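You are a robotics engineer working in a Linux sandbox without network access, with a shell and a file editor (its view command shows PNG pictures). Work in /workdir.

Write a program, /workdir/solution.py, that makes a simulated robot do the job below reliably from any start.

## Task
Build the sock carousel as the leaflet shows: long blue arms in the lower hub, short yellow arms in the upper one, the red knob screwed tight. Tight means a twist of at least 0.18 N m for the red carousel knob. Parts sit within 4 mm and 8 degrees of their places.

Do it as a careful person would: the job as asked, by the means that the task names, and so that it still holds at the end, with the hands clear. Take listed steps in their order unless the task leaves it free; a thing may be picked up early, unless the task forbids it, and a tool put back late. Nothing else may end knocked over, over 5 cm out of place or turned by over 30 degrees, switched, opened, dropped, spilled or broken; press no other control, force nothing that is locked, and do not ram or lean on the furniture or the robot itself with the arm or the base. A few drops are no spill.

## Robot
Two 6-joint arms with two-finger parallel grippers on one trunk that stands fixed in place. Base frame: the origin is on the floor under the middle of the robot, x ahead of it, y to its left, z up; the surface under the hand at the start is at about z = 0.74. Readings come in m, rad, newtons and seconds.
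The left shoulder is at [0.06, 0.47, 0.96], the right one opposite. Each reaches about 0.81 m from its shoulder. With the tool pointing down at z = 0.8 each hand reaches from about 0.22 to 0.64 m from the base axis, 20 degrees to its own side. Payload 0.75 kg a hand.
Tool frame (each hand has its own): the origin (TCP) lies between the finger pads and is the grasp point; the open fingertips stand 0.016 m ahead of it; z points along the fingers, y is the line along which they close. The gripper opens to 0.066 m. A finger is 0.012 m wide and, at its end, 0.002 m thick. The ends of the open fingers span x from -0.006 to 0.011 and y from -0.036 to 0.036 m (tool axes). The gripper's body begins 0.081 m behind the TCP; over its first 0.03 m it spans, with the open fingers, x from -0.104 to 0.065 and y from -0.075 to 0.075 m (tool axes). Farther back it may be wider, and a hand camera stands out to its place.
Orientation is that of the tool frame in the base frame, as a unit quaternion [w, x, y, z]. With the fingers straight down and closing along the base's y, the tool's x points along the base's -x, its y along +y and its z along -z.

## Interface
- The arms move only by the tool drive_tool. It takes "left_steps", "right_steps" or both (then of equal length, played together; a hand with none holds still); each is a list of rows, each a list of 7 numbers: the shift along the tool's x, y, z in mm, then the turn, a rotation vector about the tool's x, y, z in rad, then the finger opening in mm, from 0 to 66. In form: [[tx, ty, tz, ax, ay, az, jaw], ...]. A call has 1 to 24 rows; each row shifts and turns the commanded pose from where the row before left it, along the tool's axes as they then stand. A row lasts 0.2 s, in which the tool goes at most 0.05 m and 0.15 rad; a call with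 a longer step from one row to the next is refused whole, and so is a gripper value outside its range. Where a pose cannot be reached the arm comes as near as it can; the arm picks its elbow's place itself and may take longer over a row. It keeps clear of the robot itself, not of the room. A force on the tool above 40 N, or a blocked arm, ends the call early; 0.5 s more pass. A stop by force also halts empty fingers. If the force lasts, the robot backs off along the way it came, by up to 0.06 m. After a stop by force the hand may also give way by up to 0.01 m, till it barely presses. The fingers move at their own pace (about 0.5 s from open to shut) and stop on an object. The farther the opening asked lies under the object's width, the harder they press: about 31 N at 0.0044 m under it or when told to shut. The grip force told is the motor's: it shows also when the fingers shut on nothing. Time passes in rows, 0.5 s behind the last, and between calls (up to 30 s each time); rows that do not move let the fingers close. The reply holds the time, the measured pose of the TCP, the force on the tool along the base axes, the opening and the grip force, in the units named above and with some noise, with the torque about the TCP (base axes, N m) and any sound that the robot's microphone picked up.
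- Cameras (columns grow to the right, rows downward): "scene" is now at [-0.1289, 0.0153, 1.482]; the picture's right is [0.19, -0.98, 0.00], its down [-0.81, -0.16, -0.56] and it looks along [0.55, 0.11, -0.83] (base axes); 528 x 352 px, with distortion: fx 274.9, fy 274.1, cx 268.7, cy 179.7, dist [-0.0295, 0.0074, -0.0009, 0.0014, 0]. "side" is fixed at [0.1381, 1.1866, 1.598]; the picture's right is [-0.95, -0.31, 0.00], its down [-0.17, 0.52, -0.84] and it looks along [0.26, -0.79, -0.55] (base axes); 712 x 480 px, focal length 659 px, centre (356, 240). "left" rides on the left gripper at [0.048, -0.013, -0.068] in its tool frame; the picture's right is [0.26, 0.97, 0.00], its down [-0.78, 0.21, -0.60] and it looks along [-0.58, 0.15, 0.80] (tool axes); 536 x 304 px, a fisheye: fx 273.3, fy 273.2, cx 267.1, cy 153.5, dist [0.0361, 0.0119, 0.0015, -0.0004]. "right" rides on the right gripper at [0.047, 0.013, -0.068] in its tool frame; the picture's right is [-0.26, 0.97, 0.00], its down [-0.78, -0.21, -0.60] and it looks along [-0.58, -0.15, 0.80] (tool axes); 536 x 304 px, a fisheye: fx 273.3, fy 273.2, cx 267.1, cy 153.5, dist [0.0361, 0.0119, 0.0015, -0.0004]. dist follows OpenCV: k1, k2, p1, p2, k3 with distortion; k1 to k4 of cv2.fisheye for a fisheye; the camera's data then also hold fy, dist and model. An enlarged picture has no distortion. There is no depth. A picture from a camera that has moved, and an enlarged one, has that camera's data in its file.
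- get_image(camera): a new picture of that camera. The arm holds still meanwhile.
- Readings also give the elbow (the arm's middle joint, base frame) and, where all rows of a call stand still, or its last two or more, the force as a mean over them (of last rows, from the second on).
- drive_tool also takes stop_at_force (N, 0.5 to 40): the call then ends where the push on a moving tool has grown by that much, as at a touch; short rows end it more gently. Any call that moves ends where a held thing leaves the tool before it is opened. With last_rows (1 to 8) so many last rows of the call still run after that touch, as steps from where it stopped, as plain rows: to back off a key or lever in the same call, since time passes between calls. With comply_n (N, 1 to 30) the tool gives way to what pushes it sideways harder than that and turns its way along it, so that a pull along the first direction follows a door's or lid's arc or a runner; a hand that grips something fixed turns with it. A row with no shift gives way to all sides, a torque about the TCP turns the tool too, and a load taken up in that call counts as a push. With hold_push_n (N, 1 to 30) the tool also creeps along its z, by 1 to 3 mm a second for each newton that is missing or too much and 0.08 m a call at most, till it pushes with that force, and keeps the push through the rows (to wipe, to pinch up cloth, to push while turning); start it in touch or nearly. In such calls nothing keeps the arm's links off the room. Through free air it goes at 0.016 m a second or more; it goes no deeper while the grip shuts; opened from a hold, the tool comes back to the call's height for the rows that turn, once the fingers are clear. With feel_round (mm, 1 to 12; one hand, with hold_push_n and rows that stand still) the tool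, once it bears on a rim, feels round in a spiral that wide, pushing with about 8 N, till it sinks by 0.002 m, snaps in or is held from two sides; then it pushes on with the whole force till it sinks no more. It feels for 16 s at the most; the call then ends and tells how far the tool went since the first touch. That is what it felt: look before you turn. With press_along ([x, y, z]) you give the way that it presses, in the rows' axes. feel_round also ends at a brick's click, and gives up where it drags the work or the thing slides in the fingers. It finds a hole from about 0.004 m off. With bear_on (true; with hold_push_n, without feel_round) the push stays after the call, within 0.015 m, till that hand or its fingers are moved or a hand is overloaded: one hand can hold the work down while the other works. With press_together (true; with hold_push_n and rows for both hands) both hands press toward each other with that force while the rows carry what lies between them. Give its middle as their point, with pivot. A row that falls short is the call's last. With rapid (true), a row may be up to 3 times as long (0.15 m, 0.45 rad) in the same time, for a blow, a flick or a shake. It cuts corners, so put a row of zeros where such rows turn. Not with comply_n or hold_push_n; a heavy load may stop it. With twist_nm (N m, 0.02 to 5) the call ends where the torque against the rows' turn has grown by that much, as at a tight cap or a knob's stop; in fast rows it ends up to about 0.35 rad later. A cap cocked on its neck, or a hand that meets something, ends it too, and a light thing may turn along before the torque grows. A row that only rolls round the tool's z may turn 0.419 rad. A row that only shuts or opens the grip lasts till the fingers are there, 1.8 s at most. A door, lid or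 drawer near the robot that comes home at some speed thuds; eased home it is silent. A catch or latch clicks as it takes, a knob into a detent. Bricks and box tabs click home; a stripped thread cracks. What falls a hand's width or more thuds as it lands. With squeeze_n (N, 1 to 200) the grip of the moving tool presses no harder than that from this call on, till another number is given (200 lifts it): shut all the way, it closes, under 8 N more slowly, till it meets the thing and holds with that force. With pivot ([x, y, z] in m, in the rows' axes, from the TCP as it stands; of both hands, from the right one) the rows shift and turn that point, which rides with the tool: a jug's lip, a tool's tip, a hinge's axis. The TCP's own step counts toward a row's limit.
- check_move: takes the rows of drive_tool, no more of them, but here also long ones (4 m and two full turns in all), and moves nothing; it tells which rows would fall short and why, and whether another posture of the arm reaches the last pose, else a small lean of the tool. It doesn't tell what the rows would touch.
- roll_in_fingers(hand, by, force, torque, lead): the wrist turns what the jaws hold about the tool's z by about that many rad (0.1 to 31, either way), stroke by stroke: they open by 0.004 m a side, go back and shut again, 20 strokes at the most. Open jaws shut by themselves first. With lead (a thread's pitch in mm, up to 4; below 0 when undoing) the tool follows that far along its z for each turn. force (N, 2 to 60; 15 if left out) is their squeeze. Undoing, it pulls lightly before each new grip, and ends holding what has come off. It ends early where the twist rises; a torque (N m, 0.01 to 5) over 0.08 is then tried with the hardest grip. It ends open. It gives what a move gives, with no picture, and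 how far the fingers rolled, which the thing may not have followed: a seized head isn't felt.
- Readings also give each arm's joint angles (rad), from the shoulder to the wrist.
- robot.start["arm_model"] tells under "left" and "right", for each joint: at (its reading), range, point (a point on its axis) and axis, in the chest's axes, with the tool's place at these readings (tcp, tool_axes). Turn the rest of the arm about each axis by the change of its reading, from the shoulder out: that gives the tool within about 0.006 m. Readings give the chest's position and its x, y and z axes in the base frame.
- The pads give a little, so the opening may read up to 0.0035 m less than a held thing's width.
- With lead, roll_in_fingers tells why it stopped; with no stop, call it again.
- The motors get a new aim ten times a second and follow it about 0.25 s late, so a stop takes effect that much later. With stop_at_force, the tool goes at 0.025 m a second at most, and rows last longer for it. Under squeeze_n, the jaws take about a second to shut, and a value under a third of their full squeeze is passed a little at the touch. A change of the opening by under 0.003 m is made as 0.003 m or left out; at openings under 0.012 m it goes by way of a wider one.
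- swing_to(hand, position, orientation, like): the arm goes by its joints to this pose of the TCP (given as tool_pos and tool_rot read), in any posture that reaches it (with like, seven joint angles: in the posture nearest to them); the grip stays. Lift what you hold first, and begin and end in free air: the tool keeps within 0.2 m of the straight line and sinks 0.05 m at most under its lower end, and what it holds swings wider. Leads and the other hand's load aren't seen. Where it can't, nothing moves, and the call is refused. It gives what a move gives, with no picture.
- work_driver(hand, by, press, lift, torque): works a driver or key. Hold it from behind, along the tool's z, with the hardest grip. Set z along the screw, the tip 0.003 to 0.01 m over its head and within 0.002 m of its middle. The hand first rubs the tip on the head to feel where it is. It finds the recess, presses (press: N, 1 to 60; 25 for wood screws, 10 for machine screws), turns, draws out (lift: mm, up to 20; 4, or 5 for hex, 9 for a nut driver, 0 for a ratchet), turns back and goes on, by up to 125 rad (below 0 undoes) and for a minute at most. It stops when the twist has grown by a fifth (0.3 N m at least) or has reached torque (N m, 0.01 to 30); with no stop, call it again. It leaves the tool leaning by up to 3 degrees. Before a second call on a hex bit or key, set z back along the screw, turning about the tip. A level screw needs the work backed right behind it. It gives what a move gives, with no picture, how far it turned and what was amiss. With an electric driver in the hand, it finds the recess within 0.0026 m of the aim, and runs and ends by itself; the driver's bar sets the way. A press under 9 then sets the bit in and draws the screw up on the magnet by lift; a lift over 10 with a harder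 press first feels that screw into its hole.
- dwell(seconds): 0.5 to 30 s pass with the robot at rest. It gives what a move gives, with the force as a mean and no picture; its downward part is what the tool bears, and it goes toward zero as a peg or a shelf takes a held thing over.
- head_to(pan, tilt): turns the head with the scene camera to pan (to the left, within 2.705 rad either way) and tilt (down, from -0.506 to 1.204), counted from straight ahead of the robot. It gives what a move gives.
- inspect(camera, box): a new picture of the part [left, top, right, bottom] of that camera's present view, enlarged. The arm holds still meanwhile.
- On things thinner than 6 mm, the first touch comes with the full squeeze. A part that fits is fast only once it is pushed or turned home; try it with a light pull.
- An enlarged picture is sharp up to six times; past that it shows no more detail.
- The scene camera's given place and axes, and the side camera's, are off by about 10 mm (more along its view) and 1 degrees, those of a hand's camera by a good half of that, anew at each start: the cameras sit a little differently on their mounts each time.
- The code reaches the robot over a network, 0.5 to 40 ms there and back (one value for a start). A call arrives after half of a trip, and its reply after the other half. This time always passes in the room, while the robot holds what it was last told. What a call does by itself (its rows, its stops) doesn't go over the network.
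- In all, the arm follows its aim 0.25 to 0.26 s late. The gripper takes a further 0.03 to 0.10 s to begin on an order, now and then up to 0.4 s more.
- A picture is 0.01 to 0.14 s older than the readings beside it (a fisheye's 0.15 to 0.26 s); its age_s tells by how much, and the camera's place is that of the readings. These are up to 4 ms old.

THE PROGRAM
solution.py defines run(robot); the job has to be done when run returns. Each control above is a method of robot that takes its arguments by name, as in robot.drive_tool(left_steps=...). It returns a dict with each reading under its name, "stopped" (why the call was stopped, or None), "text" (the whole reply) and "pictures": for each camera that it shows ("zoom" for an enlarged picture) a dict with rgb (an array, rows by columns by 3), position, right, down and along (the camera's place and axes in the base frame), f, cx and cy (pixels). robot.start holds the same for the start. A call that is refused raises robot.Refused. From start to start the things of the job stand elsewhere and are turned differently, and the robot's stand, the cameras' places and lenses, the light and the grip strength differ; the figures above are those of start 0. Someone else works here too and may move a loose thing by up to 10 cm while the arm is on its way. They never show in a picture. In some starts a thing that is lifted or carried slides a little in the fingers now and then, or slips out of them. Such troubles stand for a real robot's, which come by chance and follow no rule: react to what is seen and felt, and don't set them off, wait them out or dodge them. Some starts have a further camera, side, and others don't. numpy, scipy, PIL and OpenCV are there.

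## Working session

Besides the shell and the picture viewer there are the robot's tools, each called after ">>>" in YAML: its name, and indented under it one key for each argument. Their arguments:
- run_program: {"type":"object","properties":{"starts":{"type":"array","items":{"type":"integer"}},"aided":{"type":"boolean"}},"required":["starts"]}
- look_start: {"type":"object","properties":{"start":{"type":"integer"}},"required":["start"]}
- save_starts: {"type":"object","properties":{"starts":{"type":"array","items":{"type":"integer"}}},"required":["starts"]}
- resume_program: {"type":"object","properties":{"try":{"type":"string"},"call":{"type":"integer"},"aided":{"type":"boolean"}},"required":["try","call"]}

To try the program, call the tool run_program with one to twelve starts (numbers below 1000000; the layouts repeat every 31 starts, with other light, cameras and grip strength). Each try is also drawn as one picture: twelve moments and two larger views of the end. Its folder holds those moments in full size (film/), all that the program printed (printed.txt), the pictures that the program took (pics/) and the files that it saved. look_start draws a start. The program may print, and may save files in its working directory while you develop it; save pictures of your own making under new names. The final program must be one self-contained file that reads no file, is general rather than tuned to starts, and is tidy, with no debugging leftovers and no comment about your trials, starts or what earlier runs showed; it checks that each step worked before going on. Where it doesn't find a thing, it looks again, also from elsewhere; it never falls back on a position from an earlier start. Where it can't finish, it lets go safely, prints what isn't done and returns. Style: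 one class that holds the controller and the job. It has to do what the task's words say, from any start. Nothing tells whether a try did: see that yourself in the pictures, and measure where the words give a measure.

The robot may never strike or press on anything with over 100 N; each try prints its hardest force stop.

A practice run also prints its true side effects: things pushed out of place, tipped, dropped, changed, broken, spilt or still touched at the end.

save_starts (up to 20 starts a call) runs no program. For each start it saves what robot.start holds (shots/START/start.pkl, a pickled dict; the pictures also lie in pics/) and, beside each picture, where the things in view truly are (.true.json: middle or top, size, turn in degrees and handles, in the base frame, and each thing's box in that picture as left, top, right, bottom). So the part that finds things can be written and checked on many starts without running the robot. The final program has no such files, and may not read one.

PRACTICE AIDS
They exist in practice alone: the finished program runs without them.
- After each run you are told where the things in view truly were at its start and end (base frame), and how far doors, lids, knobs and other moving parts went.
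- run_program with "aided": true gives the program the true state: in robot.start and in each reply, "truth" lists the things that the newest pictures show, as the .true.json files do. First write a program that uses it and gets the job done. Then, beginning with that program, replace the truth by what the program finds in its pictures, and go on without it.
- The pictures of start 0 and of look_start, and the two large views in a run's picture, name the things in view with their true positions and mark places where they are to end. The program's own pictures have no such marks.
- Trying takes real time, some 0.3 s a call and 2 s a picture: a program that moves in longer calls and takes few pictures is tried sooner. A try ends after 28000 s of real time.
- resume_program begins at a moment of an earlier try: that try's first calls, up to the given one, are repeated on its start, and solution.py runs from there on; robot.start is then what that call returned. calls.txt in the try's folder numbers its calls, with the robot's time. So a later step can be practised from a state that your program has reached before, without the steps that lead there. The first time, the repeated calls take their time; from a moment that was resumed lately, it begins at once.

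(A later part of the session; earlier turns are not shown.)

```bash
cd /workdir && cat src/40_motion.py src/50_looking.py src/55_calibrating.py
```

```text
class CarouselBuilder:
    """Finds the parts, calibrates both arms on them, and builds the carousel."""

    def __init__(self, robot):
        self.robot, self.troubles = robot, (RuntimeError, robot.Refused)
        self.hands = self.left, self.right = [self.new_hand(name) for name in ("left", "right")]
        self.things, self.boards, self.sightings, self.lost = [], [], [], []
        self.front, self.eye, self.foot, self.site = np.array([300.0, 0, TABLE]), None, None, None
        self.random, self.daring, self.sag = np.random.default_rng(0), 0, 0
        self.note(robot.start)

    def new_hand(self, name):
        start = self.robot.start
        hand = hand_from(start["arm_model"][name], np.array(start["chest position"]))
        hand.name, hand.side = name, np.sign(hand.shoulder[1])
        hand.mount = hand.nominal = inv(tool_reading(start, name)) @ camera_pose(start["pictures"][name])
        hand.offset, hand.band, hand.slack = np.zeros(6), np.zeros((2, 6)), np.zeros(6)
        hand.aim = hand.held = hand.grip = hand.grasp = hand.exit = None
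        hand.jaw, hand.span = 66.0, 0
        return hand

    # ------------------------------------------------------------------------ moving

    def note(self, reply):
        """Takes over the readings of a reply."""
        self.reply, self.rested = reply, False
        for hand in self.hands:
            joints = hand.zero + hand.sign * np.degrees(reply[hand.name + "_joint angles"])[hand.moving]
            hand.read = joints + joint_step(hand, joints, gap(forward(hand, joints), tool_reading(reply, hand.name)), 2)
            hand.width = reply[hand.name + "_width"] * 1000
            self.update(hand)

    def check(self, reply):
        """Takes over the reply to a move, and raises if the move was cut short or a part slipped out."""
        self.note(reply)
        for hand in self.hands:
            if hand.held and hand.width < hand.span - 4:
                thing, hand.held = hand.held, None
                self.miss(thing, "slipped out of the fingers")
        if reply["stopped"] or " short" in reply["text"]:
            raise RuntimeError(reply["stopped"] or "a move fell short")

    def miss(self, thing, why):
        self.things.remove(thing)
        self.lost.append(thing)
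        raise RuntimeError("the %s %s" % (thing.name, why))

    def update(self, hand):
        hand.q = hand.read + hand.offset
        hand.pose = forward(hand, hand.q)
        if hand.held:
            hand.held.pose = hand.pose @ hand.grip

    def rest(self):
        if not self.rested:
            self.check(self.robot.dwell(seconds=0.5))
            self.rested = True

    def lead(self, hand, q, way):
        """The command that brings the joints to q against sag and friction when they move the given ways."""
        low, high = friction_band(hand, q) + hand.band
        return q - hand.offset + (low + high) / 2 + way * (high - low) / 2

    def learn(self, hand, moved):
        """Learns the friction from where the joints that moved freely came to rest."""
        for joint in np.flatnonzero(np.abs(moved) > 0.05):
            way = np.sign(moved[joint])
            miss = np.clip((hand.aim - self.lead(hand, hand.q, way))[joint], -0.4, 0.4)
            hand.band[:, joint] += miss * np.array([0.3, 0.15])[::-int(way)]

    def swing(self, hand, q):
        """One move along a straight line in joint space."""
        way = np.clip((q - hand.q) / 0.3, -1, 1)
        aim = np.clip(self.lead(hand, q, way), hand.low, hand.high)
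        pose, like = forward(hand, aim), np.zeros(7)
        like[hand.moving] = np.radians((aim - hand.zero) * hand.sign)
        self.check(self.robot.swing_to(
            hand=hand.name, position=(pose[:3, 3] / 1000).tolist(), like=like.tolist(),
            orientation=np.roll(Rotation.from_matrix(pose[:3, :3]).as_quat(), 1).tolist()))
        hand.aim, hand.slack = aim, way * self.play(hand)

    def drive(self, hand, aims):
        """Plays commanded joint angles as rows."""
        rows, pose = [], forward(hand, hand.aim)
        for aim in aims:
            first, goal = pose, forward(hand, aim)
            step = gap(first, goal)
            count = int(max(norm(step[:3]) / 45, norm(step[3:]) / 0.14)) + 1
            for k in range(1, count + 1):
                following = between(first, goal, k / count)
                rows.append([*gap(pose, following).tolist(), float(hand.jaw)])
                pose = following
        for k in range(0, len(rows), 24):
            self.check(self.robot.drive_tool(**{hand.name + "_steps": rows[k:k + 24]}))
        hand.aim = aims[-1]

    def follow(self, hand, path, free=True):
        """Moves through joint angles, a row for each."""
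        before = hand.q
        ways = np.clip(np.diff([before, *path], axis=0) * len(path) / 0.2, -1, 1)
        self.drive(hand, [self.lead(hand, q, way) for q, way in zip([before, *path], [ways[0], *ways])])
        hand.slack = ways[-1] * self.play(hand)
        if free:
            self.learn(hand, (hand.q - before) * (ways[-1] == np.sign(hand.q - before)))

    def play(self, hand):
        """Half the width of the band in which each joint sticks."""
        low, high = friction_band(hand, hand.q) + hand.band
        return np.maximum(high - low, 0.1) / 2

    def shift(self, hand, vector, pitch=4.0):
        """Shifts the command without turning it, which the arm follows more finely than a turn."""
        command, before = forward(hand, hand.aim), hand.q
        options = postures(hand, at(*vector) @ command)
        if not options:
            raise RuntimeError("a shift is out of reach")
        count = min(int(norm(vector) / pitch) + 1, 24)
        row = [*(command[:3, :3].T @ vector / count).tolist(), 0, 0, 0, float(hand.jaw)]
        self.check(self.robot.drive_tool(**{hand.name + "_steps": [row] * count}))
        aim = min(options, key=lambda option: np.abs(option - hand.aim).max())
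        moved, play = hand.q - before, self.play(hand)
        hand.slack = np.clip(hand.slack + aim - hand.aim - moved, -play, play)
        along = (np.abs(moved) > 0.08) & (moved * (aim - hand.aim) > 0)
        hand.slack[along], hand.aim = (np.sign(moved) * play)[along], aim

    def creep(self, hand, point, target, pitch=4.0):
        """Shifts the command so that a point of the tool's frame gets to a target, taking up the joints' play."""
        motion, play = jacobian(hand, hand.q), self.play(hand)
        effect = hand.pose[:3, :3] @ (adjoint(at(*point)) @ motion)[:3]
        rates = np.transpose([joint_step(hand, hand.q, np.r_[axis, 0, 0, 0]) for axis in hand.pose[:3, :3]])
        vector = error = target - carry(hand.pose, point)
        for _ in range(80):
            taken = hand.slack + rates @ vector
            vector = vector + 0.4 * (error - effect @ (taken - np.clip(taken, -play, play)))
        self.shift(hand, vector, pitch)
        return target - carry(hand.pose, point)

    def line(self, hand, q, goal, pitch):
        """Joint angles along the straight line from a posture to a tool pose, or None."""
        first, path = forward(hand, q), []
        step = gap(first, goal)
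        count = int(max(norm(step[:3]), norm(step[3:]) * 150) / pitch) + 1
        for k in range(1, count + 1):
            options = postures(hand, between(first, goal, k / count))
            q, last = min(options, key=lambda option: np.abs(option - q).max(), default=q + 360), q
            if np.abs(q - last).max() > 4 + pitch or (q < hand.low + 1).any() or (q > hand.high - 1).any():
                return None
            path.append(q)
        return path

    def glide(self, hand, goal, pitch=12, free=True):
        """Moves the tool straight to a pose, a pitch in mm for each row."""
        path = self.line(hand, hand.q, goal, pitch)
        if path is None:
            raise RuntimeError("a straight move is out of reach")
        self.follow(hand, path, free)

    def set_jaw(self, hand, opening, squeeze=200):
        hand.jaw = opening
        self.note(self.robot.drive_tool(**{hand.name + "_steps": [[0, 0, 0, 0, 0, 0, float(opening)]] * 2},
                                        squeeze_n=squeeze))

    def open(self, hand):
        if min(hand.jaw, hand.width + 2) < 66:
            self.set_jaw(hand, 66)

    # ------------------------------------------------------------------------ keeping clear

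    def obstacles(self, hand, but=(), other=None):
        """Points on all that a hand could meet, with the other hand in a posture or where it is."""
        clouds = [carry(thing.pose, thing.shape.points) for thing in self.things + self.boards
                  if thing is not hand.held and thing not in but]
        return np.vstack([*clouds, LEAFLET_ROOM + self.front, self.arm_points(self.other(hand), other)])

    def arm_points(self, hand, q=None):
        _, elbow, _, tool = links(hand, hand.q if q is None else q)
        return np.vstack([carry(tool, hand_points(opening(hand))), carry(elbow, FOREARM_POINTS)])

    def other(self, hand):
        return self.right if hand is self.left else self.left

    def floor(self, points):
        """The height of the table, a board or the robot's stand under points, less the sag at the last close look."""
        level = np.where(points[:, 0] < STAND_FRONT, STAND_TOP, TABLE)
        for board in self.boards:
            over = (np.abs(carry(inv(board.pose), points)[:, :2]) < board.shape.half).all(1)
            level[over] = TABLE + BOARD_TOP
        return level + self.sag

    def clearance(self, hand, q, cloud, jaw, load=None, limit=60.0):
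        """The least room that the arm, its hand and what it carries have in a posture."""
        _, elbow, wrist, tool = links(hand, q)
        bodies = hand_bodies(jaw, load)
        room = room_round(bodies, carry(inv(tool), cloud), limit)
        corners = np.vstack([carry(tool @ pose, piece.corners) - pad * UP for pose, piece, pad in bodies]
                            + [wrist[:3, 3] - WRIST_RADIUS * UP])
        along = carry(inv(elbow), cloud)
        along[:, 2] -= np.clip(along[:, 2], 0, hand.fore)
        return min(room, (corners[:, 2] - self.floor(corners)).min(), norm(along, axis=1).min() - WRIST_RADIUS)

    def room(self, hand, q, cloud):
        """The clearance of a hand as it is, with what it holds."""
        return self.clearance(hand, q, cloud, opening(hand), hand.held and Record(shape=hand.held.shape, grip=hand.grip))

    def passable(self, hand, a, b, cloud, margin):
        """Whether the line in joint space keeps a margin, which may be less near its ends."""
        poses = [forward(hand, a + (b - a) * share) for share in np.linspace(0, 1, 5)]
        length = sum(norm(gap(p, q) * (1, 1, 1, 130, 130, 130)) for p, q in zip(poses, poses[1:])) + 1
        first, last, done = self.room(hand, a, cloud), self.room(hand, b, cloud), 8
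        while done < length:
            spare = self.room(hand, a + (b - a) * done / length, cloud) - min(
                margin, first - 3 + 0.15 * done, last - 3 + 0.15 * (length - done))
            if spare < 0:
                return False
            done += 10 + spare
        return last > 0

    def shifted(self, hand, q, shifts):
        """The postures next to one in which the tool is shifted, as far as there are any."""
        found = []
        for shift in shifts:
            options = postures(hand, at(*shift) @ forward(hand, q))
            options = [option for option in options if (option > hand.low + 3).all() and (option < hand.high - 3).all()]
            found += sorted(options, key=lambda option: np.abs(option - q).max())[:1]
        return found

    def ways_out(self, hand, q, cloud):
        """Postures above and behind one, and beside it where there is most room."""
        pose = forward(hand, q)
        home = unit((hand.shoulder - pose[:3, 3]) * (1, 1, 0))
        shifts = [rise * UP + back * home for rise, back in ((60, 0), (130, 30), (60, 90), (220, 90))]
        found = self.shifted(hand, q, [*shifts, 10 * UP - 70 * pose[:3, 2]])
        if self.room(hand, q, cloud) < 25:
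            aside = max(self.shifted(hand, q, ring(40, 15, 12)), default=q, key=lambda via: self.room(hand, (q + via) / 2, cloud))
            found += [aside, *self.shifted(hand, aside, shifts[1:])]
        return found

    def route(self, hand, goal, margin=25, scatter=0):
        """Postures through which the hand gets to a goal in free air, or None."""
        cloud = self.obstacles(hand)
        if self.passable(hand, hand.q, goal, cloud, margin):
            return [goal]
        park = self.park_posture(hand)
        vias = [via for q in (hand.q, goal, (hand.q + goal) / 2) for via in self.ways_out(hand, q, cloud)]
        vias += [via for q in (hand.q, goal) for via in self.shifted(hand, q, self.random.normal(15 * UP, 45, (scatter, 3)))]
        vias += [park, np.r_[park[:5], hand.q[5]], np.r_[park[:5], goal[5]]]
        nodes = [hand.q, goal, *(via for via in vias if self.room(hand, via, cloud) > margin)]
        pace = np.array([1, 1, 1, 0.5, 0.5, 0.3])
        costs = np.array([[np.abs((a - b) * pace).max() + 15 for b in nodes] for a in nodes])
        costs[0, 1], checked = np.inf, set()
        while True:
            lengths, previous = dijkstra(costs, indices=0, return_predecessors=True)
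            if np.isinf(lengths[1]):
                return None
            way = [1]
            while way[0]:
                way.insert(0, previous[way[0]])
            for i, j in zip(way, way[1:]):
                if (i, j) not in checked and not self.passable(hand, nodes[i], nodes[j], cloud, margin):
                    costs[i, j] = np.inf
                    break
                checked.add((i, j))
            else:
                return [nodes[i] for i in way[1:]]

    def travel(self, hand, goal, polite=True):
        """Goes to a posture through free air; the other hand makes way if it has to and is empty."""
        other = self.other(hand)
        polite = polite and not other.held and np.abs(other.q - self.park_posture(other)).max() > 5
        crowded = polite and self.room(hand, goal, self.arm_points(other)) < 24
        way = None if crowded else self.route(hand, goal)
        if way is None and polite:
            self.park(other)
        way = way or self.route(hand, goal) or self.route(hand, goal, 10) or self.route(hand, goal, 10, 20)
        if way is None:
            raise RuntimeError("no free way for the %s hand" % hand.name)
        for goal in way:
            self.leg(hand, goal)

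    def leg(self, hand, goal):
        """Follows a line in joint space, in halves where the robot would not take it in one swing."""
        places = np.array([forward(hand, q)[:3, 3] for q in np.linspace(hand.q, goal, 9)])
        bulge = norm(places - np.linspace(places[0], places[-1], 9), axis=1).max()
        if bulge < 130 and places[:, 2].min() > min(places[0, 2], places[-1, 2]) - 30:
            try:
                return self.swing(hand, goal)
            except self.robot.Refused:
                if np.abs(goal - hand.q).max() < 15:
                    raise
        self.leg(hand, (hand.q + goal) / 2)
        self.leg(hand, goal)

    def park_posture(self, hand):
        return inverse(hand, at(300, hand.shoulder[1] + 60 * hand.side, 1030) @ rz(15 * hand.side) @ ry(170))

    def park(self, hand):
        if np.abs(hand.q - self.park_posture(hand)).max() > 3:
            self.travel(hand, self.park_posture(hand), False)

    # ------------------------------------------------------------------------ looking

    def screens(self, *hands):
        """The robot's hands and forearms, which hide things from the cameras."""
        found = []
        for hand in hands or self.hands:
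            found += [(pose, piece, None) for pose, piece in zip(finger_poses(hand.pose, hand.width), FINGERS)]
            found += [(hand.pose, piece, None) for piece in HAND_BODY[:3]]
            found.append((links(hand, hand.q)[1], FOREARM, None))
        return found

    def enlarged(self, camera, spots, most):
        lens = self.robot.start["pictures"][camera]
        boxes = boxes_over(spots * lens["f"] + (lens["cx"], lens["cy"]), np.array(lens["rgb"].shape[1::-1]), most,
                           1.5 if camera == "scene" else 1)
        self.rest()
        return stitched([self.robot.inspect(camera=camera, box=box)["pictures"]["zoom"] for box in boxes])

    def snap(self, hand, points, margin=12, most=300):
        """An enlarged picture from a hand's camera that holds the points."""
        self.rest()
        pose = hand.pose @ hand.mount
        local = (carry(inv(pose), points)[:, None] + ring(margin, 0, 8)).reshape(-1, 3)
        aside = norm(local[:, :2], axis=1, keepdims=True)
        spots = local[:, :2] / aside * np.minimum(np.arctan2(aside, local[:, 2:]), 0.9)
        shot = shot_from(self.enlarged(hand.name, spots, most), pose)
        shot.hand, shot.read, shot.screens, shot.points = hand, hand.read, self.screens(), points
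        return shot

    def overview(self, points, margin=15):
        """An enlarged picture from the scene camera that holds the points."""
        local = (carry(inv(self.eye), points)[:, None] + ring(margin, 0, 8)).reshape(-1, 3)
        shot = shot_from(self.enlarged("scene", local[:, :2] / local[:, 2:], 85), self.eye)
        shot.screens, shot.doubt = self.screens(), (1.0, 0.05)
        return shot

    def viewpoint(self, hand, points, span, bearing, rise, roll=None, extra=np.zeros((0, 3)), screens=(), unlike=()):
        """A free posture from which the hand's camera sees points from about a bearing and an elevation."""
        cloud, target = np.vstack([self.obstacles(hand), extra]), (points.min(0) + points.max(0)) / 2
        sight, options = unit(hand.mount[:3, :3] @ (0, -0.17, 1)), []
        held = swing_onto(sight, UP) @ at(*-hand.mount[:3, 3])
        for turn, tilt, far in itertools.product(range(-80, 81, 20), (0, -12, 12, -25), (1, 1.3)):
            view = at(*target) @ rz(bearing + turn) @ ry(-90 - min(rise + tilt, 90)) @ at(z=-span * far)
            cost = abs(turn) * np.cos(np.radians(rise)) + abs(tilt) + 40 * (far - 1)
            cost += sum(4 * max(55 - angle(view[:3, 2], target - shot.pose[:3, 3]), 0) for shot in unlike)
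            for spin in range(-180, 180, 24):
                q = inverse(hand, view @ rz(spin) @ held, 8)
                if q is not None:
                    effort = np.abs(q - hand.q).max() / 6 if roll is None else abs(q[5] - roll)
                    options.append((cost + effort + abs(q[3]) / 6, q))
        best, least = None, np.inf
        for cost, q in sorted(options, key=lambda option: option[0]):
            if cost > least:
                break
            cost += 150 * self.hidden(hand, q, points, screens)
            if cost < least and self.room(hand, q, cloud) > 25:
                best, least = q, cost
        return best

    def hidden(self, hand, q, points, screens=()):
        """The share of points that a hand's camera would not see from a posture."""
        tool = forward(hand, q)
        camera = tool @ hand.mount
        fingers = [(pose, piece, None) for pose, piece in zip(finger_poses(tool, hand.jaw - 4), FINGERS)]
        local = carry(inv(camera), points)
        return (covered(camera[:3, 3], points, [*fingers, *screens]) | (np.abs(local[:, 1]) > 0.55 * local[:, 2])).mean()

    def look(self, hand, points, span, bearing, rise, margin=12, most=300, **options):
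        """Takes a hand's camera to see points; gives its picture, or None where it cannot get to."""
        q = self.viewpoint(hand, points, span, bearing, rise, **options)
        if q is None:
            return None
        self.travel(hand, q)
        return self.snap(hand, points, margin, most)

    def locate(self, thing, shot, span, turns=(0,), doubt=(8, 6)):
        """Searches a thing within a span of where it is expected, and fits it to a picture."""
        thing.pose = best_move(thing, [shot], grid(span, 2.5), turns)
        fit([thing], [spread(*doubt, placed(thing.pose, 0))], [Record(**vars(shot))], (20, 14, 10, 6, 4, 3, 2))
        return thing.match

    # ------------------------------------------------------------------------ calibrating

    def camera(self, hand, read):
        return forward(hand, read + hand.offset) @ hand.mount

    def record(self, thing, shot):
        """Keeps where one picture shows a thing, as seen from the camera."""
        seen = Record(shape=thing.shape, pose=thing.pose)
        still = Record(**{**vars(shot), "doubt": (0.01, 0.001)})
        covariance = fit([seen], [spread(10, 10)], [still], (3, 2))
        if seen.match > 0.6:
            covariance += spread(0.2, 0.1, inv(shot.pose) @ seen.pose)
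            self.sightings.append(Record(hand=shot.hand, read=shot.read, relative=inv(still.pose) @ seen.pose,
                                         weight=inv(np.linalg.cholesky(covariance)), place=thing.place))

    def calibrate(self):
        """Finds the joint offsets and camera mounts with which all sightings of each thing agree."""
        places = list({id(sighting.place): sighting.place for sighting in self.sightings}.values())
        first = {id(body): 12 * k for k, body in enumerate(self.hands)}
        first.update({id(place): 24 + 6 * k for k, place in enumerate(places)})
        doubts = [np.diag([0.6, 0.6, 0.6, 2, 2, 2]) ** 2, spread(7, 0.6)] * 2 + [spread(100, 30)] * len(places)
        stiffness = 1 / np.diag(block_diag(*doubts))
        for tolerance in 1e5, 1e3, 100, 30, 30:
            normal, pull = np.diag(stiffness), np.zeros(len(stiffness))
            pull[:24] = stiffness[:24] * np.concatenate([np.r_[-hand.offset, gap(hand.mount, hand.nominal)]
                                                         for hand in self.hands])
            for place in places:
                if place.flat:
                    index = first[id(place)] + np.array([2, 3, 4])
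                    weights = np.array([2, 0.002, 0.002]) ** -2.0
                    normal[index, index] += weights
                    pull[index] += weights * (TABLE - place.pose[2, 3], -place.pose[2, 1], place.pose[2, 0])
            for sighting in self.sightings:
                hand, relative = sighting.hand, sighting.relative
                miss = sighting.weight @ gap(self.camera(hand, sighting.read) @ relative, sighting.place.pose)
                slopes = sighting.weight @ np.c_[adjoint(hand.mount @ relative) @ jacobian(hand, sighting.read + hand.offset),
                                                 adjoint(relative), -np.eye(6)]
                index = np.r_[first[id(hand)] + np.arange(12), first[id(sighting.place)] + np.arange(6)]
                sighting.miss, trust = norm(miss), 1 / (1 + miss @ miss / tolerance)
                normal[np.ix_(index, index)] += trust * slopes.T @ slopes
                pull[index] += trust * slopes.T @ miss
            steps = np.linalg.solve(normal, pull).reshape(-1, 6)
            for hand, offset, mount in zip(self.hands, steps[0:4:2], steps[1:4:2]):
                hand.offset, hand.mount = hand.offset + offset, nudge(hand.mount, mount)
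                self.update(hand)
            for place, step in zip(places, steps[4:]):
                place.pose = nudge(place.pose, step)

    def calibrate_on(self, hand, hub):
        """Looks at a hub from all round, and calibrates the hand after each look."""
        home = heading(hand.shoulder - hub.pose[:3, 3])
        hub.place, turns, misses = Record(pose=hub.pose, flat=False), range(0, 72, 9), 0
        for turn, rise, roll in (0, 70, 0), (0, 80, -110), (50, 45, 0), (0, 35, 0), (-50, 45, 0), (0, 80, 110):
            shot = self.look(hand, carry(hub.pose, hub.shape.key), 130, home + turn, rise, 15 + 3 * len(turns), roll=roll)
            seen = Record(shape=hub.shape, pose=hub.pose, place=hub.place)
            if shot and self.locate(seen, shot, 40, turns) > 0.7:
                if len(turns) > 1:
                    hub.place.pose, turns = seen.pose, (0,)
                self.record(seen, shot)
                self.calibrate()
                hub.pose = hub.place.pose
            elif shot:
                misses += 1
                if misses > 1:
                    raise RuntimeError("the %s is no longer in its place" % hub.name)
```

```bash
cd /workdir && cat src/60_finding.py
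```

```text
    # ------------------------------------------------------------------------ finding

    def seat_on_floor(self, thing, eye):
        """Slides a thing along the line of sight till it rests on the table, a board or a rack."""
        for _ in range(2):
            points = carry(thing.pose, thing.shape.points)
            drop = (points[:, 2] - self.floor(points)).min()
            if thing.shape.kind == "arm" and thing.pose[2, 2] > 0.9 and any(self.on_rack(thing, board) for board in self.boards):
                drop = thing.pose[2, 3] - TABLE - RAIL_TOP
            ray = points.mean(0) - eye
            thing.pose = at(*-ray * drop / ray[2]) @ thing.pose

    def on_rack(self, arm, board):
        x, y, _ = carry(inv(board.pose) @ arm.pose, [(0, 0, 0), (arm.shape.end, 0, 0)]).T
        return x.min() < 21 and x.max() > 63 and abs(y.mean()) < 100

    def search(self, name, shots, region):
        """The pose in which a thing that is not yet known fits the pictures best."""
        model, known = SHAPES[name], screens_of(self.things + self.boards)
        masks, found = [unexplained(shot, self.things) for shot in shots], []
        views = [Record(**{**vars(shot), "screens": shot.screens + known}) for shot in shots]
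        shifts = np.vstack([grid(9, 3) + (0, 0, z) for z in ((-4, 0, 4) if len(shots) > 1 else (0,))])
        doubts = [spread((8, 8, 2), (0.2, 0.2, 3))] if model.kind in ("board", "foot") else [spread(5, 0.7), spread(5, 8)]
        groups = [slice(None)] + [slice(k, k + 1) for k in range(len(shots)) if len(shots) > 1]
        for group, sign in itertools.product(groups, signs(model)):
            for blob in blobs(shots[group], masks[group], sign, region, sign.count):
                trials = [Record(name=name, shape=model, pose=blob @ pose, fitted=False, task=None, arms={}, proud=0)
                          for pose in sign.poses]
                for trial in trials:
                    if len(shots[group]) == 1 and model.kind != "board":
                        self.seat_on_floor(trial, shots[group][0].pose[:3, 3])
                    scores = slide(trial, views, shifts, 2.5)
                    trial.pose, trial.score = at(*shifts[scores.argmax()]) @ trial.pose, scores.max()
                for trial, doubt in itertools.product(sorted(trials, key=lambda trial: -trial.score)[:4], doubts):
                    found.append(Record(**vars(trial)))
                    found[-1].merit = merit(found[-1], doubt, views, masks) * sign.trust
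                best = max(found, key=lambda trial: trial.merit)
                if best.match > 0.7:
                    break
            if best.match > 0.7:
                break
        best = right_way_round(best, views)
        for shot in shots:
            shot.layers.clear()
        return best

    def area(self, side):
        """Where on the table the things of a side (1 is left, 0 the middle) may be."""
        x, y = PLAN[..., 0] - self.front[0], PLAN[..., 1] - self.front[1]
        return (x > 0) & (x < np.where(np.abs(y) < 290, 400, 440)) & (np.abs(y - 290 * side) < (290 if side else 200))

    def first_look(self):
        """Finds everything roughly with the scene camera."""
        self.things, self.boards, self.sightings = [], [], []
        self.note(self.robot.head_to(pan=self.daring * self.random.normal() / 200, tilt=0.87))
        self.rest()
        self.eye = camera_pose(self.robot.get_image(camera="scene")["pictures"]["scene"])
        shot = self.overview(TABLE_VIEW)
        self.boards = [self.search(hand.name + " board", [shot], self.area(hand.side)) for hand in self.hands]
        self.find_table_edge(shot)
        self.foot = self.search("foot", [shot], self.area(0))
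        self.things = [self.foot]
        for hand in self.hands:
            for name in PARTS[hand.name]:
                self.things.append(self.search(name, [shot], self.area(hand.side)))
        return shot

    def find_table_edge(self, shot):
        middle = np.mean([board.pose[:3, 3] for board in self.boards], 0)
        view = plan_view([shot], [unexplained(shot, [])], "white", TABLE)
        profile = np.median(view[:, np.abs(PLAN[0, :, 1] - middle[1]) < 420], 1)
        rises = np.flatnonzero((profile[3:] - profile[:-3] > 0.07) & (PLAN[3:, 0, 0] < middle[0] - 165))
        self.front = np.array([PLAN[rises[-1] + 1, 0, 0] if len(rises) else middle[0] - 190, middle[1], TABLE])

    def calibrate_all(self, shot):
        """Calibrates both hands on the hubs and the foot, then the scene camera on the same things."""
        foot, marks = self.foot, [self.foot, self.thing("blue hub"), self.thing("yellow hub")]
        rough, key = [mark.pose[:3, 3] for mark in marks], self.foot.shape.key
        foot.place = Record(pose=foot.pose, flat=True)
        for hand, hub in zip(self.hands, marks[1:]):
            self.calibrate_on(hand, hub)
            for points, span, rise in (key[key[:, 2] < 60], 230, 50), (key[key[:, 2] > 150], 150, 30):
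                view = self.look(hand, carry(foot.pose, points), span, heading(hand.shoulder - foot.pose[:3, 3]), rise, 30)
                if view and self.locate(foot, view, 35, doubt=(8, 0.5)) > 0.5:
                    self.record(foot, view)
            self.calibrate()
            foot.pose = foot.place.pose
            self.park(hand)
        for mark in marks:
            mark.pose = mark.place.pose
        shot.pose, shot.doubt = at(*np.mean([mark.pose[:3, 3] for mark in marks] - np.array(rough), 0)) @ shot.pose, (15, 1.5)
        fit(marks, [spread(0.3, 0.1)] * 3, [shot], (20, 14, 10, 6, 4, 3, 2))
        if min(mark.match for mark in marks) < 0.5 - self.daring / 50:
            raise RuntimeError("the hands' cameras and the scene camera disagree")
        self.eye = shot.pose
        self.find_table_edge(shot)

    def thing(self, name):
        return next(thing for thing in self.things if thing.name == name)

    def loose(self, hand):
        return [thing for thing in self.things if thing.name in PARTS[hand.name] and not thing.fitted]

    def survey(self, hand):
        """Finds the board and the loose parts of a hand's side in pictures from three places."""
        board, loose = self.boards[self.hands.index(hand)], self.loose(hand)
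        points = np.vstack([carry(board.pose, board.shape.solids[0].corners)]
                           + [carry(thing.pose, thing.shape.key[:6]) for thing in loose if thing.match > 0.6])
        shots = [self.overview(points, 60)]
        shots += [self.look(hand, points, 300, bearing * hand.side, rise, 40, 170) for bearing, rise in ((180, 85), (90, 50))]
        self.interpret(hand, [shot for shot in shots if shot])
        return shots

    def interpret(self, hand, shots):
        board, loose = self.boards[self.hands.index(hand)], self.loose(hand)
        self.things = [thing for thing in self.things if thing not in loose]
        self.boards.remove(board)
        board = self.search(board.name, shots, self.area(hand.side))
        self.boards.insert(self.hands.index(hand), board)
        shots[0].doubt, flat = (5, 0.1), spread(5, (0.5, 0.5, 3))
        fit([board], [flat], shots, (10, 7, 5, 3, 2))
        shots[0].doubt = (1, 0.05)
        for thing in loose:
            self.things.append(self.search(thing.name, shots, self.area(hand.side)))
        good = [thing for thing in self.loose(hand) if thing.match > 0.5]
        fit([board, *good], [flat] + [spread(3, 3)] * len(good), shots, (5, 3, 2, 2))

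    def examine(self, thing):
        """Finds a loose part afresh in two close pictures; False if it is no longer there."""
        middle, points = carry(thing.pose, thing.shape.middle), carry(thing.pose, thing.shape.key)
        hand = self.nearest_first(thing)[0]
        home, span = heading(hand.shoulder - middle), 110 + 1.2 * thing.shape.radius
        side = home + wrap(heading(thing.pose[:3, 0]) + 90 - home, 180) if thing.shape.kind == "arm" else home
        screens = screens_of([other for other in self.things + self.boards if other is not thing])
        self.open(hand)
        shots = [self.look(hand, points, span, bearing + self.daring * self.random.normal(), rise, 25, screens=screens)
                 for bearing, rise in ((side, 42), (home, 88))]
        shots = [shot for shot in shots if shot]
        self.things.remove(thing)
        self.sag = 0
        found = self.search(thing.name, shots, norm(PLAN[..., :2] - middle[:2], axis=2) < 30) if shots else None
        self.things.append(thing)
        thing.match = found.match if found else 0
        if thing.match > 0.55:
            thing.pose = found.pose
            self.rest_floor(thing)
        return thing.match > 0.55

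    def rest_floor(self, thing):
        """Lowers the floor to a thing that is seen a little below it."""
        self.sag, points = 0, carry(thing.pose, thing.shape.points)
        self.sag = np.clip((points[:, 2] - self.floor(points)).min(), -5, 0)

    def views_of_table(self):
        """Sets of pictures that together show the whole table, with the region that each is good for."""
        yield [self.overview(TABLE_VIEW)], self.area(1) | self.area(0) | self.area(-1)
        for hand, y in (self.left, 330), (self.right, -330), (self.left, 110), (self.right, -110):
            middle = self.front + (170, y, 0)
            points = block((-150, 150), (-130, 130), (0,)) + middle
            shots = [self.look(hand, points, 300, bearing * hand.side, rise, 40, 170) for bearing, rise in ((180, 85), (90, 50))]
            self.park(hand)
            if any(shots):
                yield list(filter(None, shots)), (np.abs(PLAN - middle)[..., :2] < 190).all(-1) & (PLAN[..., 0] > self.front[0])

    def found_on_table(self, thing):
        """Looks all over the table for a lost part."""
        for hand in self.hands:
            self.park(hand)
        for shots, region in self.views_of_table():
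            found = self.search(thing.name, shots, region)
            if found.match > 0.5:
                thing.pose = found.pose
                self.things.append(thing)
                there = self.examine(thing)
                self.things.remove(thing)
                if there:
                    return True
        return False

    def find_again(self, thing):
        """Looks for a lost part in the place it was being fitted to, then all over the table, then there again."""
        if not (thing.task and self.confirm(thing)):
            if self.found_on_table(thing):
                thing.task = None
            elif not (thing.task and self.confirm(thing)):
                raise RuntimeError("the %s is nowhere to be seen" % thing.name)
        self.lost.remove(thing)
        self.things.append(thing)
        if thing.fitted:
            self.restack(self.foot)
```

```bash
cd /workdir && cat src/70_handling.py
```

```text
    # ------------------------------------------------------------------------ taking and leaving

    def fine(self, hand, pose):
        """The posture for a tool pose if the arm can be guided finely in it; an empty hand plans with a reserve."""
        reserve = 0 if hand.held else 3
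        q = inverse(hand, pose, 4 + reserve)
        return q if q is not None and abs(q[4]) > 12 + reserve and q[2] > 21 + 2 * reserve else None

    def sweep(self, hand, q, goal, cloud, jaw):
        """The least room along a straight move, and the posture at its end."""
        path = self.line(hand, q, goal, 10)
        if path is None:
            return -np.inf, q
        return min(self.clearance(hand, step, cloud, jaw, None, 8) for step in path), path[-1]

    def reach_for(self, hand, thing, grasp, cloud):
        """How to get to a grasp and lift the thing: the room there is, the opening and the posture before it."""
        tool = thing.pose @ grasp.tool
        q = inverse(hand, tool, 6)
        if q is None or self.clearance(hand, q, cloud, grasp.width + 5, None, 8) < 0.3:
            return None
        own = carry(thing.pose, thing.shape.points)
        both = np.vstack([cloud, own])
        for jaw in sorted({min(66, grasp.width + spare) for spare in (20, 13)}, reverse=True):
            room = min(self.clearance(hand, q, cloud, gape, None, 8) for gape in (jaw, grasp.width + 5, grasp.width))
            if room < 0.3 or self.clearance(hand, q, own, jaw, None, 8) < 0.5:
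                continue
            if self.sweep(hand, q, at(z=45) @ tool, cloud, grasp.width)[0] < 0.3:
                return None
            for back in at(z=42) @ tool, tool @ at(z=-50), at(z=35) @ tool @ at(z=-30), tool @ at(z=-75):
                way, above = self.sweep(hand, q, back, both, jaw)
                if way > 0.3 and self.clearance(hand, above, both, jaw, None, 8) > 6:
                    return Record(hand=hand, grasp=grasp, room=room, jaw=jaw, above=above, q=q)
        return None

    def choose_grasp(self, hand, thing, later):
        """The best way to take a thing, given what each grasp will cost later; None if there is none."""
        other, choice = self.other(hand), grasps(thing.name)
        cloud = self.obstacles(hand, [thing], other.q if other.held else self.park_posture(other))
        tools = thing.pose @ np.array([grasp.tool for grasp in choice])
        ends = (tools @ np.c_[LOW_CORNERS, np.ones(len(LOW_CORNERS))].T).transpose(0, 2, 1)[..., :3].reshape(-1, 3)
        clear = (ends[:, 2] > self.floor(ends)).reshape(len(choice), -1).all(1)
        options = []
        for k in np.flatnonzero(clear & (norm(tools[:, :3, 3] - hand.shoulder, axis=1) < 800)):
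            q = inverse(hand, tools[k], 6)
            if q is not None:
                cost = choice[k].cost + later(hand, choice[k]) + strain(q) / 2
                options.append((cost + self.daring * self.random.random(), choice[k]))
        best, least = None, np.inf
        for cost, grasp in sorted(options, key=lambda option: option[0]):
            if cost >= least:
                break
            plan = self.reach_for(hand, thing, grasp, cloud)
            if plan and cost + 60 / (plan.room + 1) - 60 / 9 < least:
                best, least = plan, cost + 60 / (plan.room + 1) - 60 / 9
                best.cost = least
        return best

    def approach(self, hand, tool, via):
        """Brings the empty hand from a place before a pose to it; gives how far it stays off."""
        tip = np.array([0.0, 0, 10])
        back = unit(via - tool[:3, 3])
        self.glide(hand, at(*back * 22) @ tool)
        for rest in 17, 8, 0:
            miss = self.creep(hand, tip, carry(tool, tip) + back * rest)
            for _ in range(1 if rest else 3):
                if norm(miss) > 1.5:
                    miss = self.creep(hand, tip, carry(tool, tip) + back * (rest - 1))
            if norm(miss) > 5:
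                break
        return norm(carry(tool, tip) - carry(hand.pose, tip))

    def glance(self, hand, thing):
        """Looks whether a thing is still where the hand is about to take it, and refines its pose."""
        shot = self.snap(hand, carry(thing.pose, thing.shape.key))
        shot.screens += screens_of([other for other in self.things + self.boards if other is not thing])
        shot.doubt, seen = (0.2, 0.05), Record(shape=thing.shape, pose=thing.pose)
        if self.locate(seen, shot, 8, doubt=((2, 2, 0.03), (0.03, 0.03, 1))) > 0.5 and norm((seen.pose - thing.pose)[:3, 3]) < 7:
            self.set_pose(thing, seen.pose)
        elif seen.score < -8 and self.daring < 10:
            raise RuntimeError("the %s is no longer in its place" % thing.name)

    def set_pose(self, thing, pose):
        thing.pose = pose
        for hand in self.hands:
            if hand.held is thing:
                hand.grip = inv(hand.pose) @ pose

    def take(self, thing, plan, squeeze=200):
        """Closes a hand on a thing."""
        hand = plan.hand
        self.set_jaw(hand, max(plan.jaw, 40))
        self.travel(hand, plan.above)
        self.glance(hand, thing)
        hand.jaw = plan.jaw
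        tool = thing.pose @ plan.grasp.tool
        if self.approach(hand, tool, tool[:3, 3] + (forward(hand, plan.above) - forward(hand, plan.q))[:3, 3]) < 4:
            self.set_jaw(hand, 0, squeeze)
            if abs(hand.width - plan.grasp.width + 1.2) < 3:
                hand.held, hand.grip = thing, gripped(inv(hand.pose) @ thing.pose, plan.grasp)
                hand.span, hand.grasp = hand.width, plan.grasp
                return
            self.set_jaw(hand, plan.jaw)
        self.glide(hand, forward(hand, plan.above))
        raise RuntimeError("the %s was missed" % thing.name)

    def pivots(self, hand):
        """The poses that a held thing takes if it turns between the pads, and the doubt that the pads leave."""
        grip = gripped(hand.grip, hand.grasp)
        pads = at(2, 0, 8)
        poses = [hand.pose @ pads @ ry(turn) @ inv(pads) @ grip for turn in (0, -3, 3, -6, 6, -10, 10, -15, 15, -21, 21)]
        return poses, spread((2, 0.03, 2), (0.1, 3, 0.1), inv(pads) @ grip)

    def refit(self, hand, thing, tilt):
        """Measures a round part that is between the fingers, with the doubt about its tilt in degrees."""
        shot = self.snap(hand, carry(thing.pose, thing.shape.key))
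        shot.doubt, seen = (0.05, 0.02), Record(shape=thing.shape, pose=thing.pose)
        fit([seen], [spread(2, tilt)], [shot], (24, 18, 12, 8, 5, 3, 2))
        if seen.match > 0.5:
            self.set_pose(thing, seen.pose)

    def measure_grip(self, hand):
        """Looks how a round part lies in the fingers; an arm shows too little of itself for that."""
        if hand.held.shape.kind != "arm":
            self.refit(hand, hand.held, 2)

    def relax(self, hand):
        """Takes the strain out of an arm whose hand is held by something."""
        self.shift(hand, forward(hand, self.lead(hand, hand.q, 0))[:3, 3] - forward(hand, hand.aim)[:3, 3])

    def let_go(self, hand, spare=11):
        """Opens the hand and takes it away."""
        hand.held = None
        self.set_jaw(hand, min(66, hand.width + spare))
        self.withdraw(hand)

    def withdraw(self, hand):
        """Takes the open hand away from a thing by the way that has most room."""
        cloud, tool = self.obstacles(hand), hand.pose
        level = unit(tool[:3, 2] * (1, 1, 0))
        goals = [tool @ at(z=-50), at(z=45) @ tool, at(z=25) @ tool @ at(z=-35), at(*(15 * UP - 50 * level)) @ tool,
                 tool @ at(z=-25), at(z=25) @ tool]
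        ways = [self.sweep(hand, hand.q, goal, cloud, hand.jaw) for goal in goals]
        rooms = [min(room, 5) + self.clearance(hand, end, cloud, 0, None, 15) / 5 - 0.1 * k for k, (room, end) in enumerate(ways)]
        self.glide(hand, goals[int(np.argmax(rooms))])

    def free_spots(self, hand, thing):
        """Poses in which a thing would rest freely on the table or a board, the best first."""
        spots = block(self.front[0] + np.arange(50, 330, 20), np.arange(-540, 541, 20), (0,))
        reach = norm((spots - hand.shoulder)[:, :2], axis=1)
        merits = np.minimum(self.off_way(spots), 280) + np.minimum(spots[:, 0] - self.front[0], 110) / 2 - np.abs(reach - 400) / 4
        spots, merits = spots[reach < 600], merits[reach < 600]
        taken = self.obstacles(hand, other=self.park_posture(self.other(hand)))
        tree, found = cKDTree(taken[(taken[:, 2] > TABLE + BOARD_TOP + 7) & (taken[:, 2] < TABLE + 250), :2]), []
        for roll, bearing in itertools.product((0, 90, -90, 180), range(0, 360, 30)):
            rest = rz(bearing) @ rx(roll) @ at(*-thing.shape.middle)
            if (rest @ inv(hand.grip))[2, 2] < 0.05:
                points = (spots[:, None] + carry(rest, thing.shape.key[::3]) * (1.1, 1.1, 1)).reshape(-1, 3)
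                room = tree.query(points[:, :2], distance_upper_bound=45)[0].reshape(len(spots), -1).min(1)
                levels = (self.floor(points) + 100 * (points[:, 0] < self.front[0] + 25)).reshape(len(spots), -1)
                rest = at(z=-carry(rest, thing.shape.corners)[:, 2].min()) @ rest
                found += [(merits[k] + min(room[k], 45) - 200 * (roll != 0), at(*spots[k, :2], levels[k, 0]) @ rest)
                          for k in np.flatnonzero((room > 10) & (np.ptp(levels, axis=1) == 0))]
        return [pose for _, pose in sorted(found, key=lambda option: -option[0])]

    def put_down(self, hand):
        """Sets what a hand holds on a free spot."""
        thing, cloud = hand.held, self.obstacles(hand, other=self.park_posture(self.other(hand)))
        for pose in self.free_spots(hand, thing)[::1 + self.daring // 5]:
            q = self.fine(hand, pose @ inv(hand.grip))
            if q is not None and strain(q) < 20 + self.daring and self.clearance(hand, q, cloud, hand.width, None, 8) > 0.5:
                room, above = self.sweep(hand, q, at(z=50) @ forward(hand, q), cloud, min(66, hand.width + 11))
                if room > 2:
                    self.travel(hand, above)
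                    self.glide(hand, at(z=12) @ forward(hand, q))
                    self.sink(hand, thing.shape.middle, [5, 4, 3, 3], False)
                    self.relax(hand)
                    return self.let_go(hand)
        raise RuntimeError("no place to put the %s down" % thing.name)

    # ------------------------------------------------------------------------ fetching

    def takeovers(self, grip, width, wanted):
        """Those of the wanted grasps, with their costs, that leave room for a hand which holds the thing."""
        points = carry(inv(grip), hand_points(min(66, width + 11)))
        return ((cost, grasp) for cost, grasp in wanted
                if room_round(hand_bodies(min(66, grasp.width + 20)), carry(grasp.grip, points), 12) > 10)

    def wanted(self, hand, thing, later):
        """The plain grasps that suit what a hand is to do later, the best first."""
        costs = [(later(hand, grasp), grasp) for grasp in grasps(thing.name) if not grasp.cost]
        return sorted((option for option in costs if option[0] < np.inf), key=lambda option: option[0])

    def nearest_first(self, thing):
        return sorted(self.hands, key=lambda hand: norm(hand.shoulder - carry(thing.pose, thing.shape.middle)))

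    def plan_take(self, thing, later=lambda hand, grasp: 0):
        """How the nearer hand, or else the other one, takes a thing; None if neither can."""
        return next(filter(None, (self.choose_grasp(hand, thing, later) for hand in self.nearest_first(thing))), None)

    def plan_fetch(self, thing, later):
        """Which hand takes a thing and how, and which one has it in the end and how; None if there is no way."""
        plan = self.plan_take(thing, later)
        if plan:
            return Record(**vars(plan), last=plan.hand, final=plan.grasp)
        wanted = functools.cache(lambda hand: self.wanted(self.other(hand), thing, later))
        found = {}

        def takeover(hand, grasp):
            if (hand, grasp.style) not in found:
                found[hand, grasp.style] = next(self.takeovers(grasp.grip, grasp.width, wanted(hand)[:150]), (np.inf, None))
            return found[hand, grasp.style]

        plan = self.plan_take(thing, lambda hand, grasp: takeover(hand, grasp)[0])
        return plan and Record(**vars(plan), last=self.other(plan.hand), final=takeover(plan.hand, plan.grasp)[1])

    def pick_up(self, thing, plan):
        if plan is None:
            raise RuntimeError("the %s cannot be taken" % thing.name)
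        self.take(thing, plan)
        self.glide(plan.hand, at(z=45) @ plan.hand.pose, free=False)
        self.sag = 0
        self.measure_grip(plan.hand)
        return plan.hand

    def fetch(self, thing, later, first=lambda plan: None):
        """Picks a loose part up, after what its plan needs first; gives the hand that then holds it as later suits."""
        for _ in range(2):
            self.examine_or_miss(thing)
            plan = self.plan_fetch(thing, later)
            if plan:
                first(plan)
                self.pick_up(thing, plan)
                if plan.last is not plan.hand:
                    self.hand_over(plan.hand, plan.last, later)
                return plan.last
            self.put_down(self.pick_up(thing, self.plan_take(thing)))
        raise RuntimeError("the %s cannot be taken the right way" % thing.name)

    def examine_or_miss(self, thing):
        if not self.examine(thing):
            self.miss(thing, "is not where it was")

    def meeting(self, giver, taker, later):
        """The posture in which a hand best offers its part to the other one."""
        thing, options = giver.held, []
        wanted = list(itertools.islice(self.takeovers(giver.grip, giver.width, self.wanted(taker, thing, later)), 10))
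        places = block(self.front[0] + np.array([70, 140]), (-150, -60, 60, 170), (930, 1040))
        for place, bearing, lean, roll in itertools.product(places, (-15, 20, 55, 90), (35, 65, 95), range(0, 360, 30)):
            tool = at(*place) @ rz(-bearing * giver.side) @ ry(180 - lean) @ rz(roll)
            q = inverse(giver, tool, 10)
            for cost, grasp in wanted if q is not None else ():
                other = self.fine(taker, tool @ giver.grip @ grasp.tool)
                if other is not None:
                    options.append((cost + strain(other) + strain(q) / 2 + place[2] / 20, q, grasp))
        own = self.obstacles(giver, other=self.park_posture(taker))
        for _, q, grasp in sorted(options, key=lambda option: option[0]):
            if self.room(giver, q, own) > 30:
                offered = Record(shape=thing.shape, pose=forward(giver, q) @ giver.grip)
                plan = self.reach_for(taker, offered, grasp, self.obstacles(taker, [thing], q))
                if plan and plan.room > 7.5:
                    return q
        raise RuntimeError("the %s cannot be handed over" % thing.name)

    def hand_over(self, giver, taker, later):
        thing = giver.held
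        self.travel(giver, self.meeting(giver, taker, later))
        self.measure_grip(giver)
        shot = self.look(taker, carry(thing.pose, thing.shape.key), 190, heading(taker.shoulder - thing.pose[:3, 3]), 25, 20,
                         screens=self.screens(giver))
        seen = Record(shape=thing.shape, pose=thing.pose)
        if shot:
            poses, doubt = self.pivots(giver)
            believed, shot.doubt = shot.pose, (2, 0.1)
            register([seen], [[pose] for pose in poses], [shot])
            fit([seen], [doubt], [shot], (10, 7, 5, 3, 2))
            if seen.match > 0.5:
                self.set_pose(thing, believed @ inv(shot.pose) @ seen.pose)
        plan = self.choose_grasp(taker, thing, lambda hand, grasp: later(hand, grasp) + 10 * grasp.cost)
        if plan is None:
            raise RuntimeError("the %s cannot be taken over" % thing.name)
        self.take(thing, plan)
        self.let_go(giver, 16)
        self.measure_grip(taker)
        self.park(giver)
```

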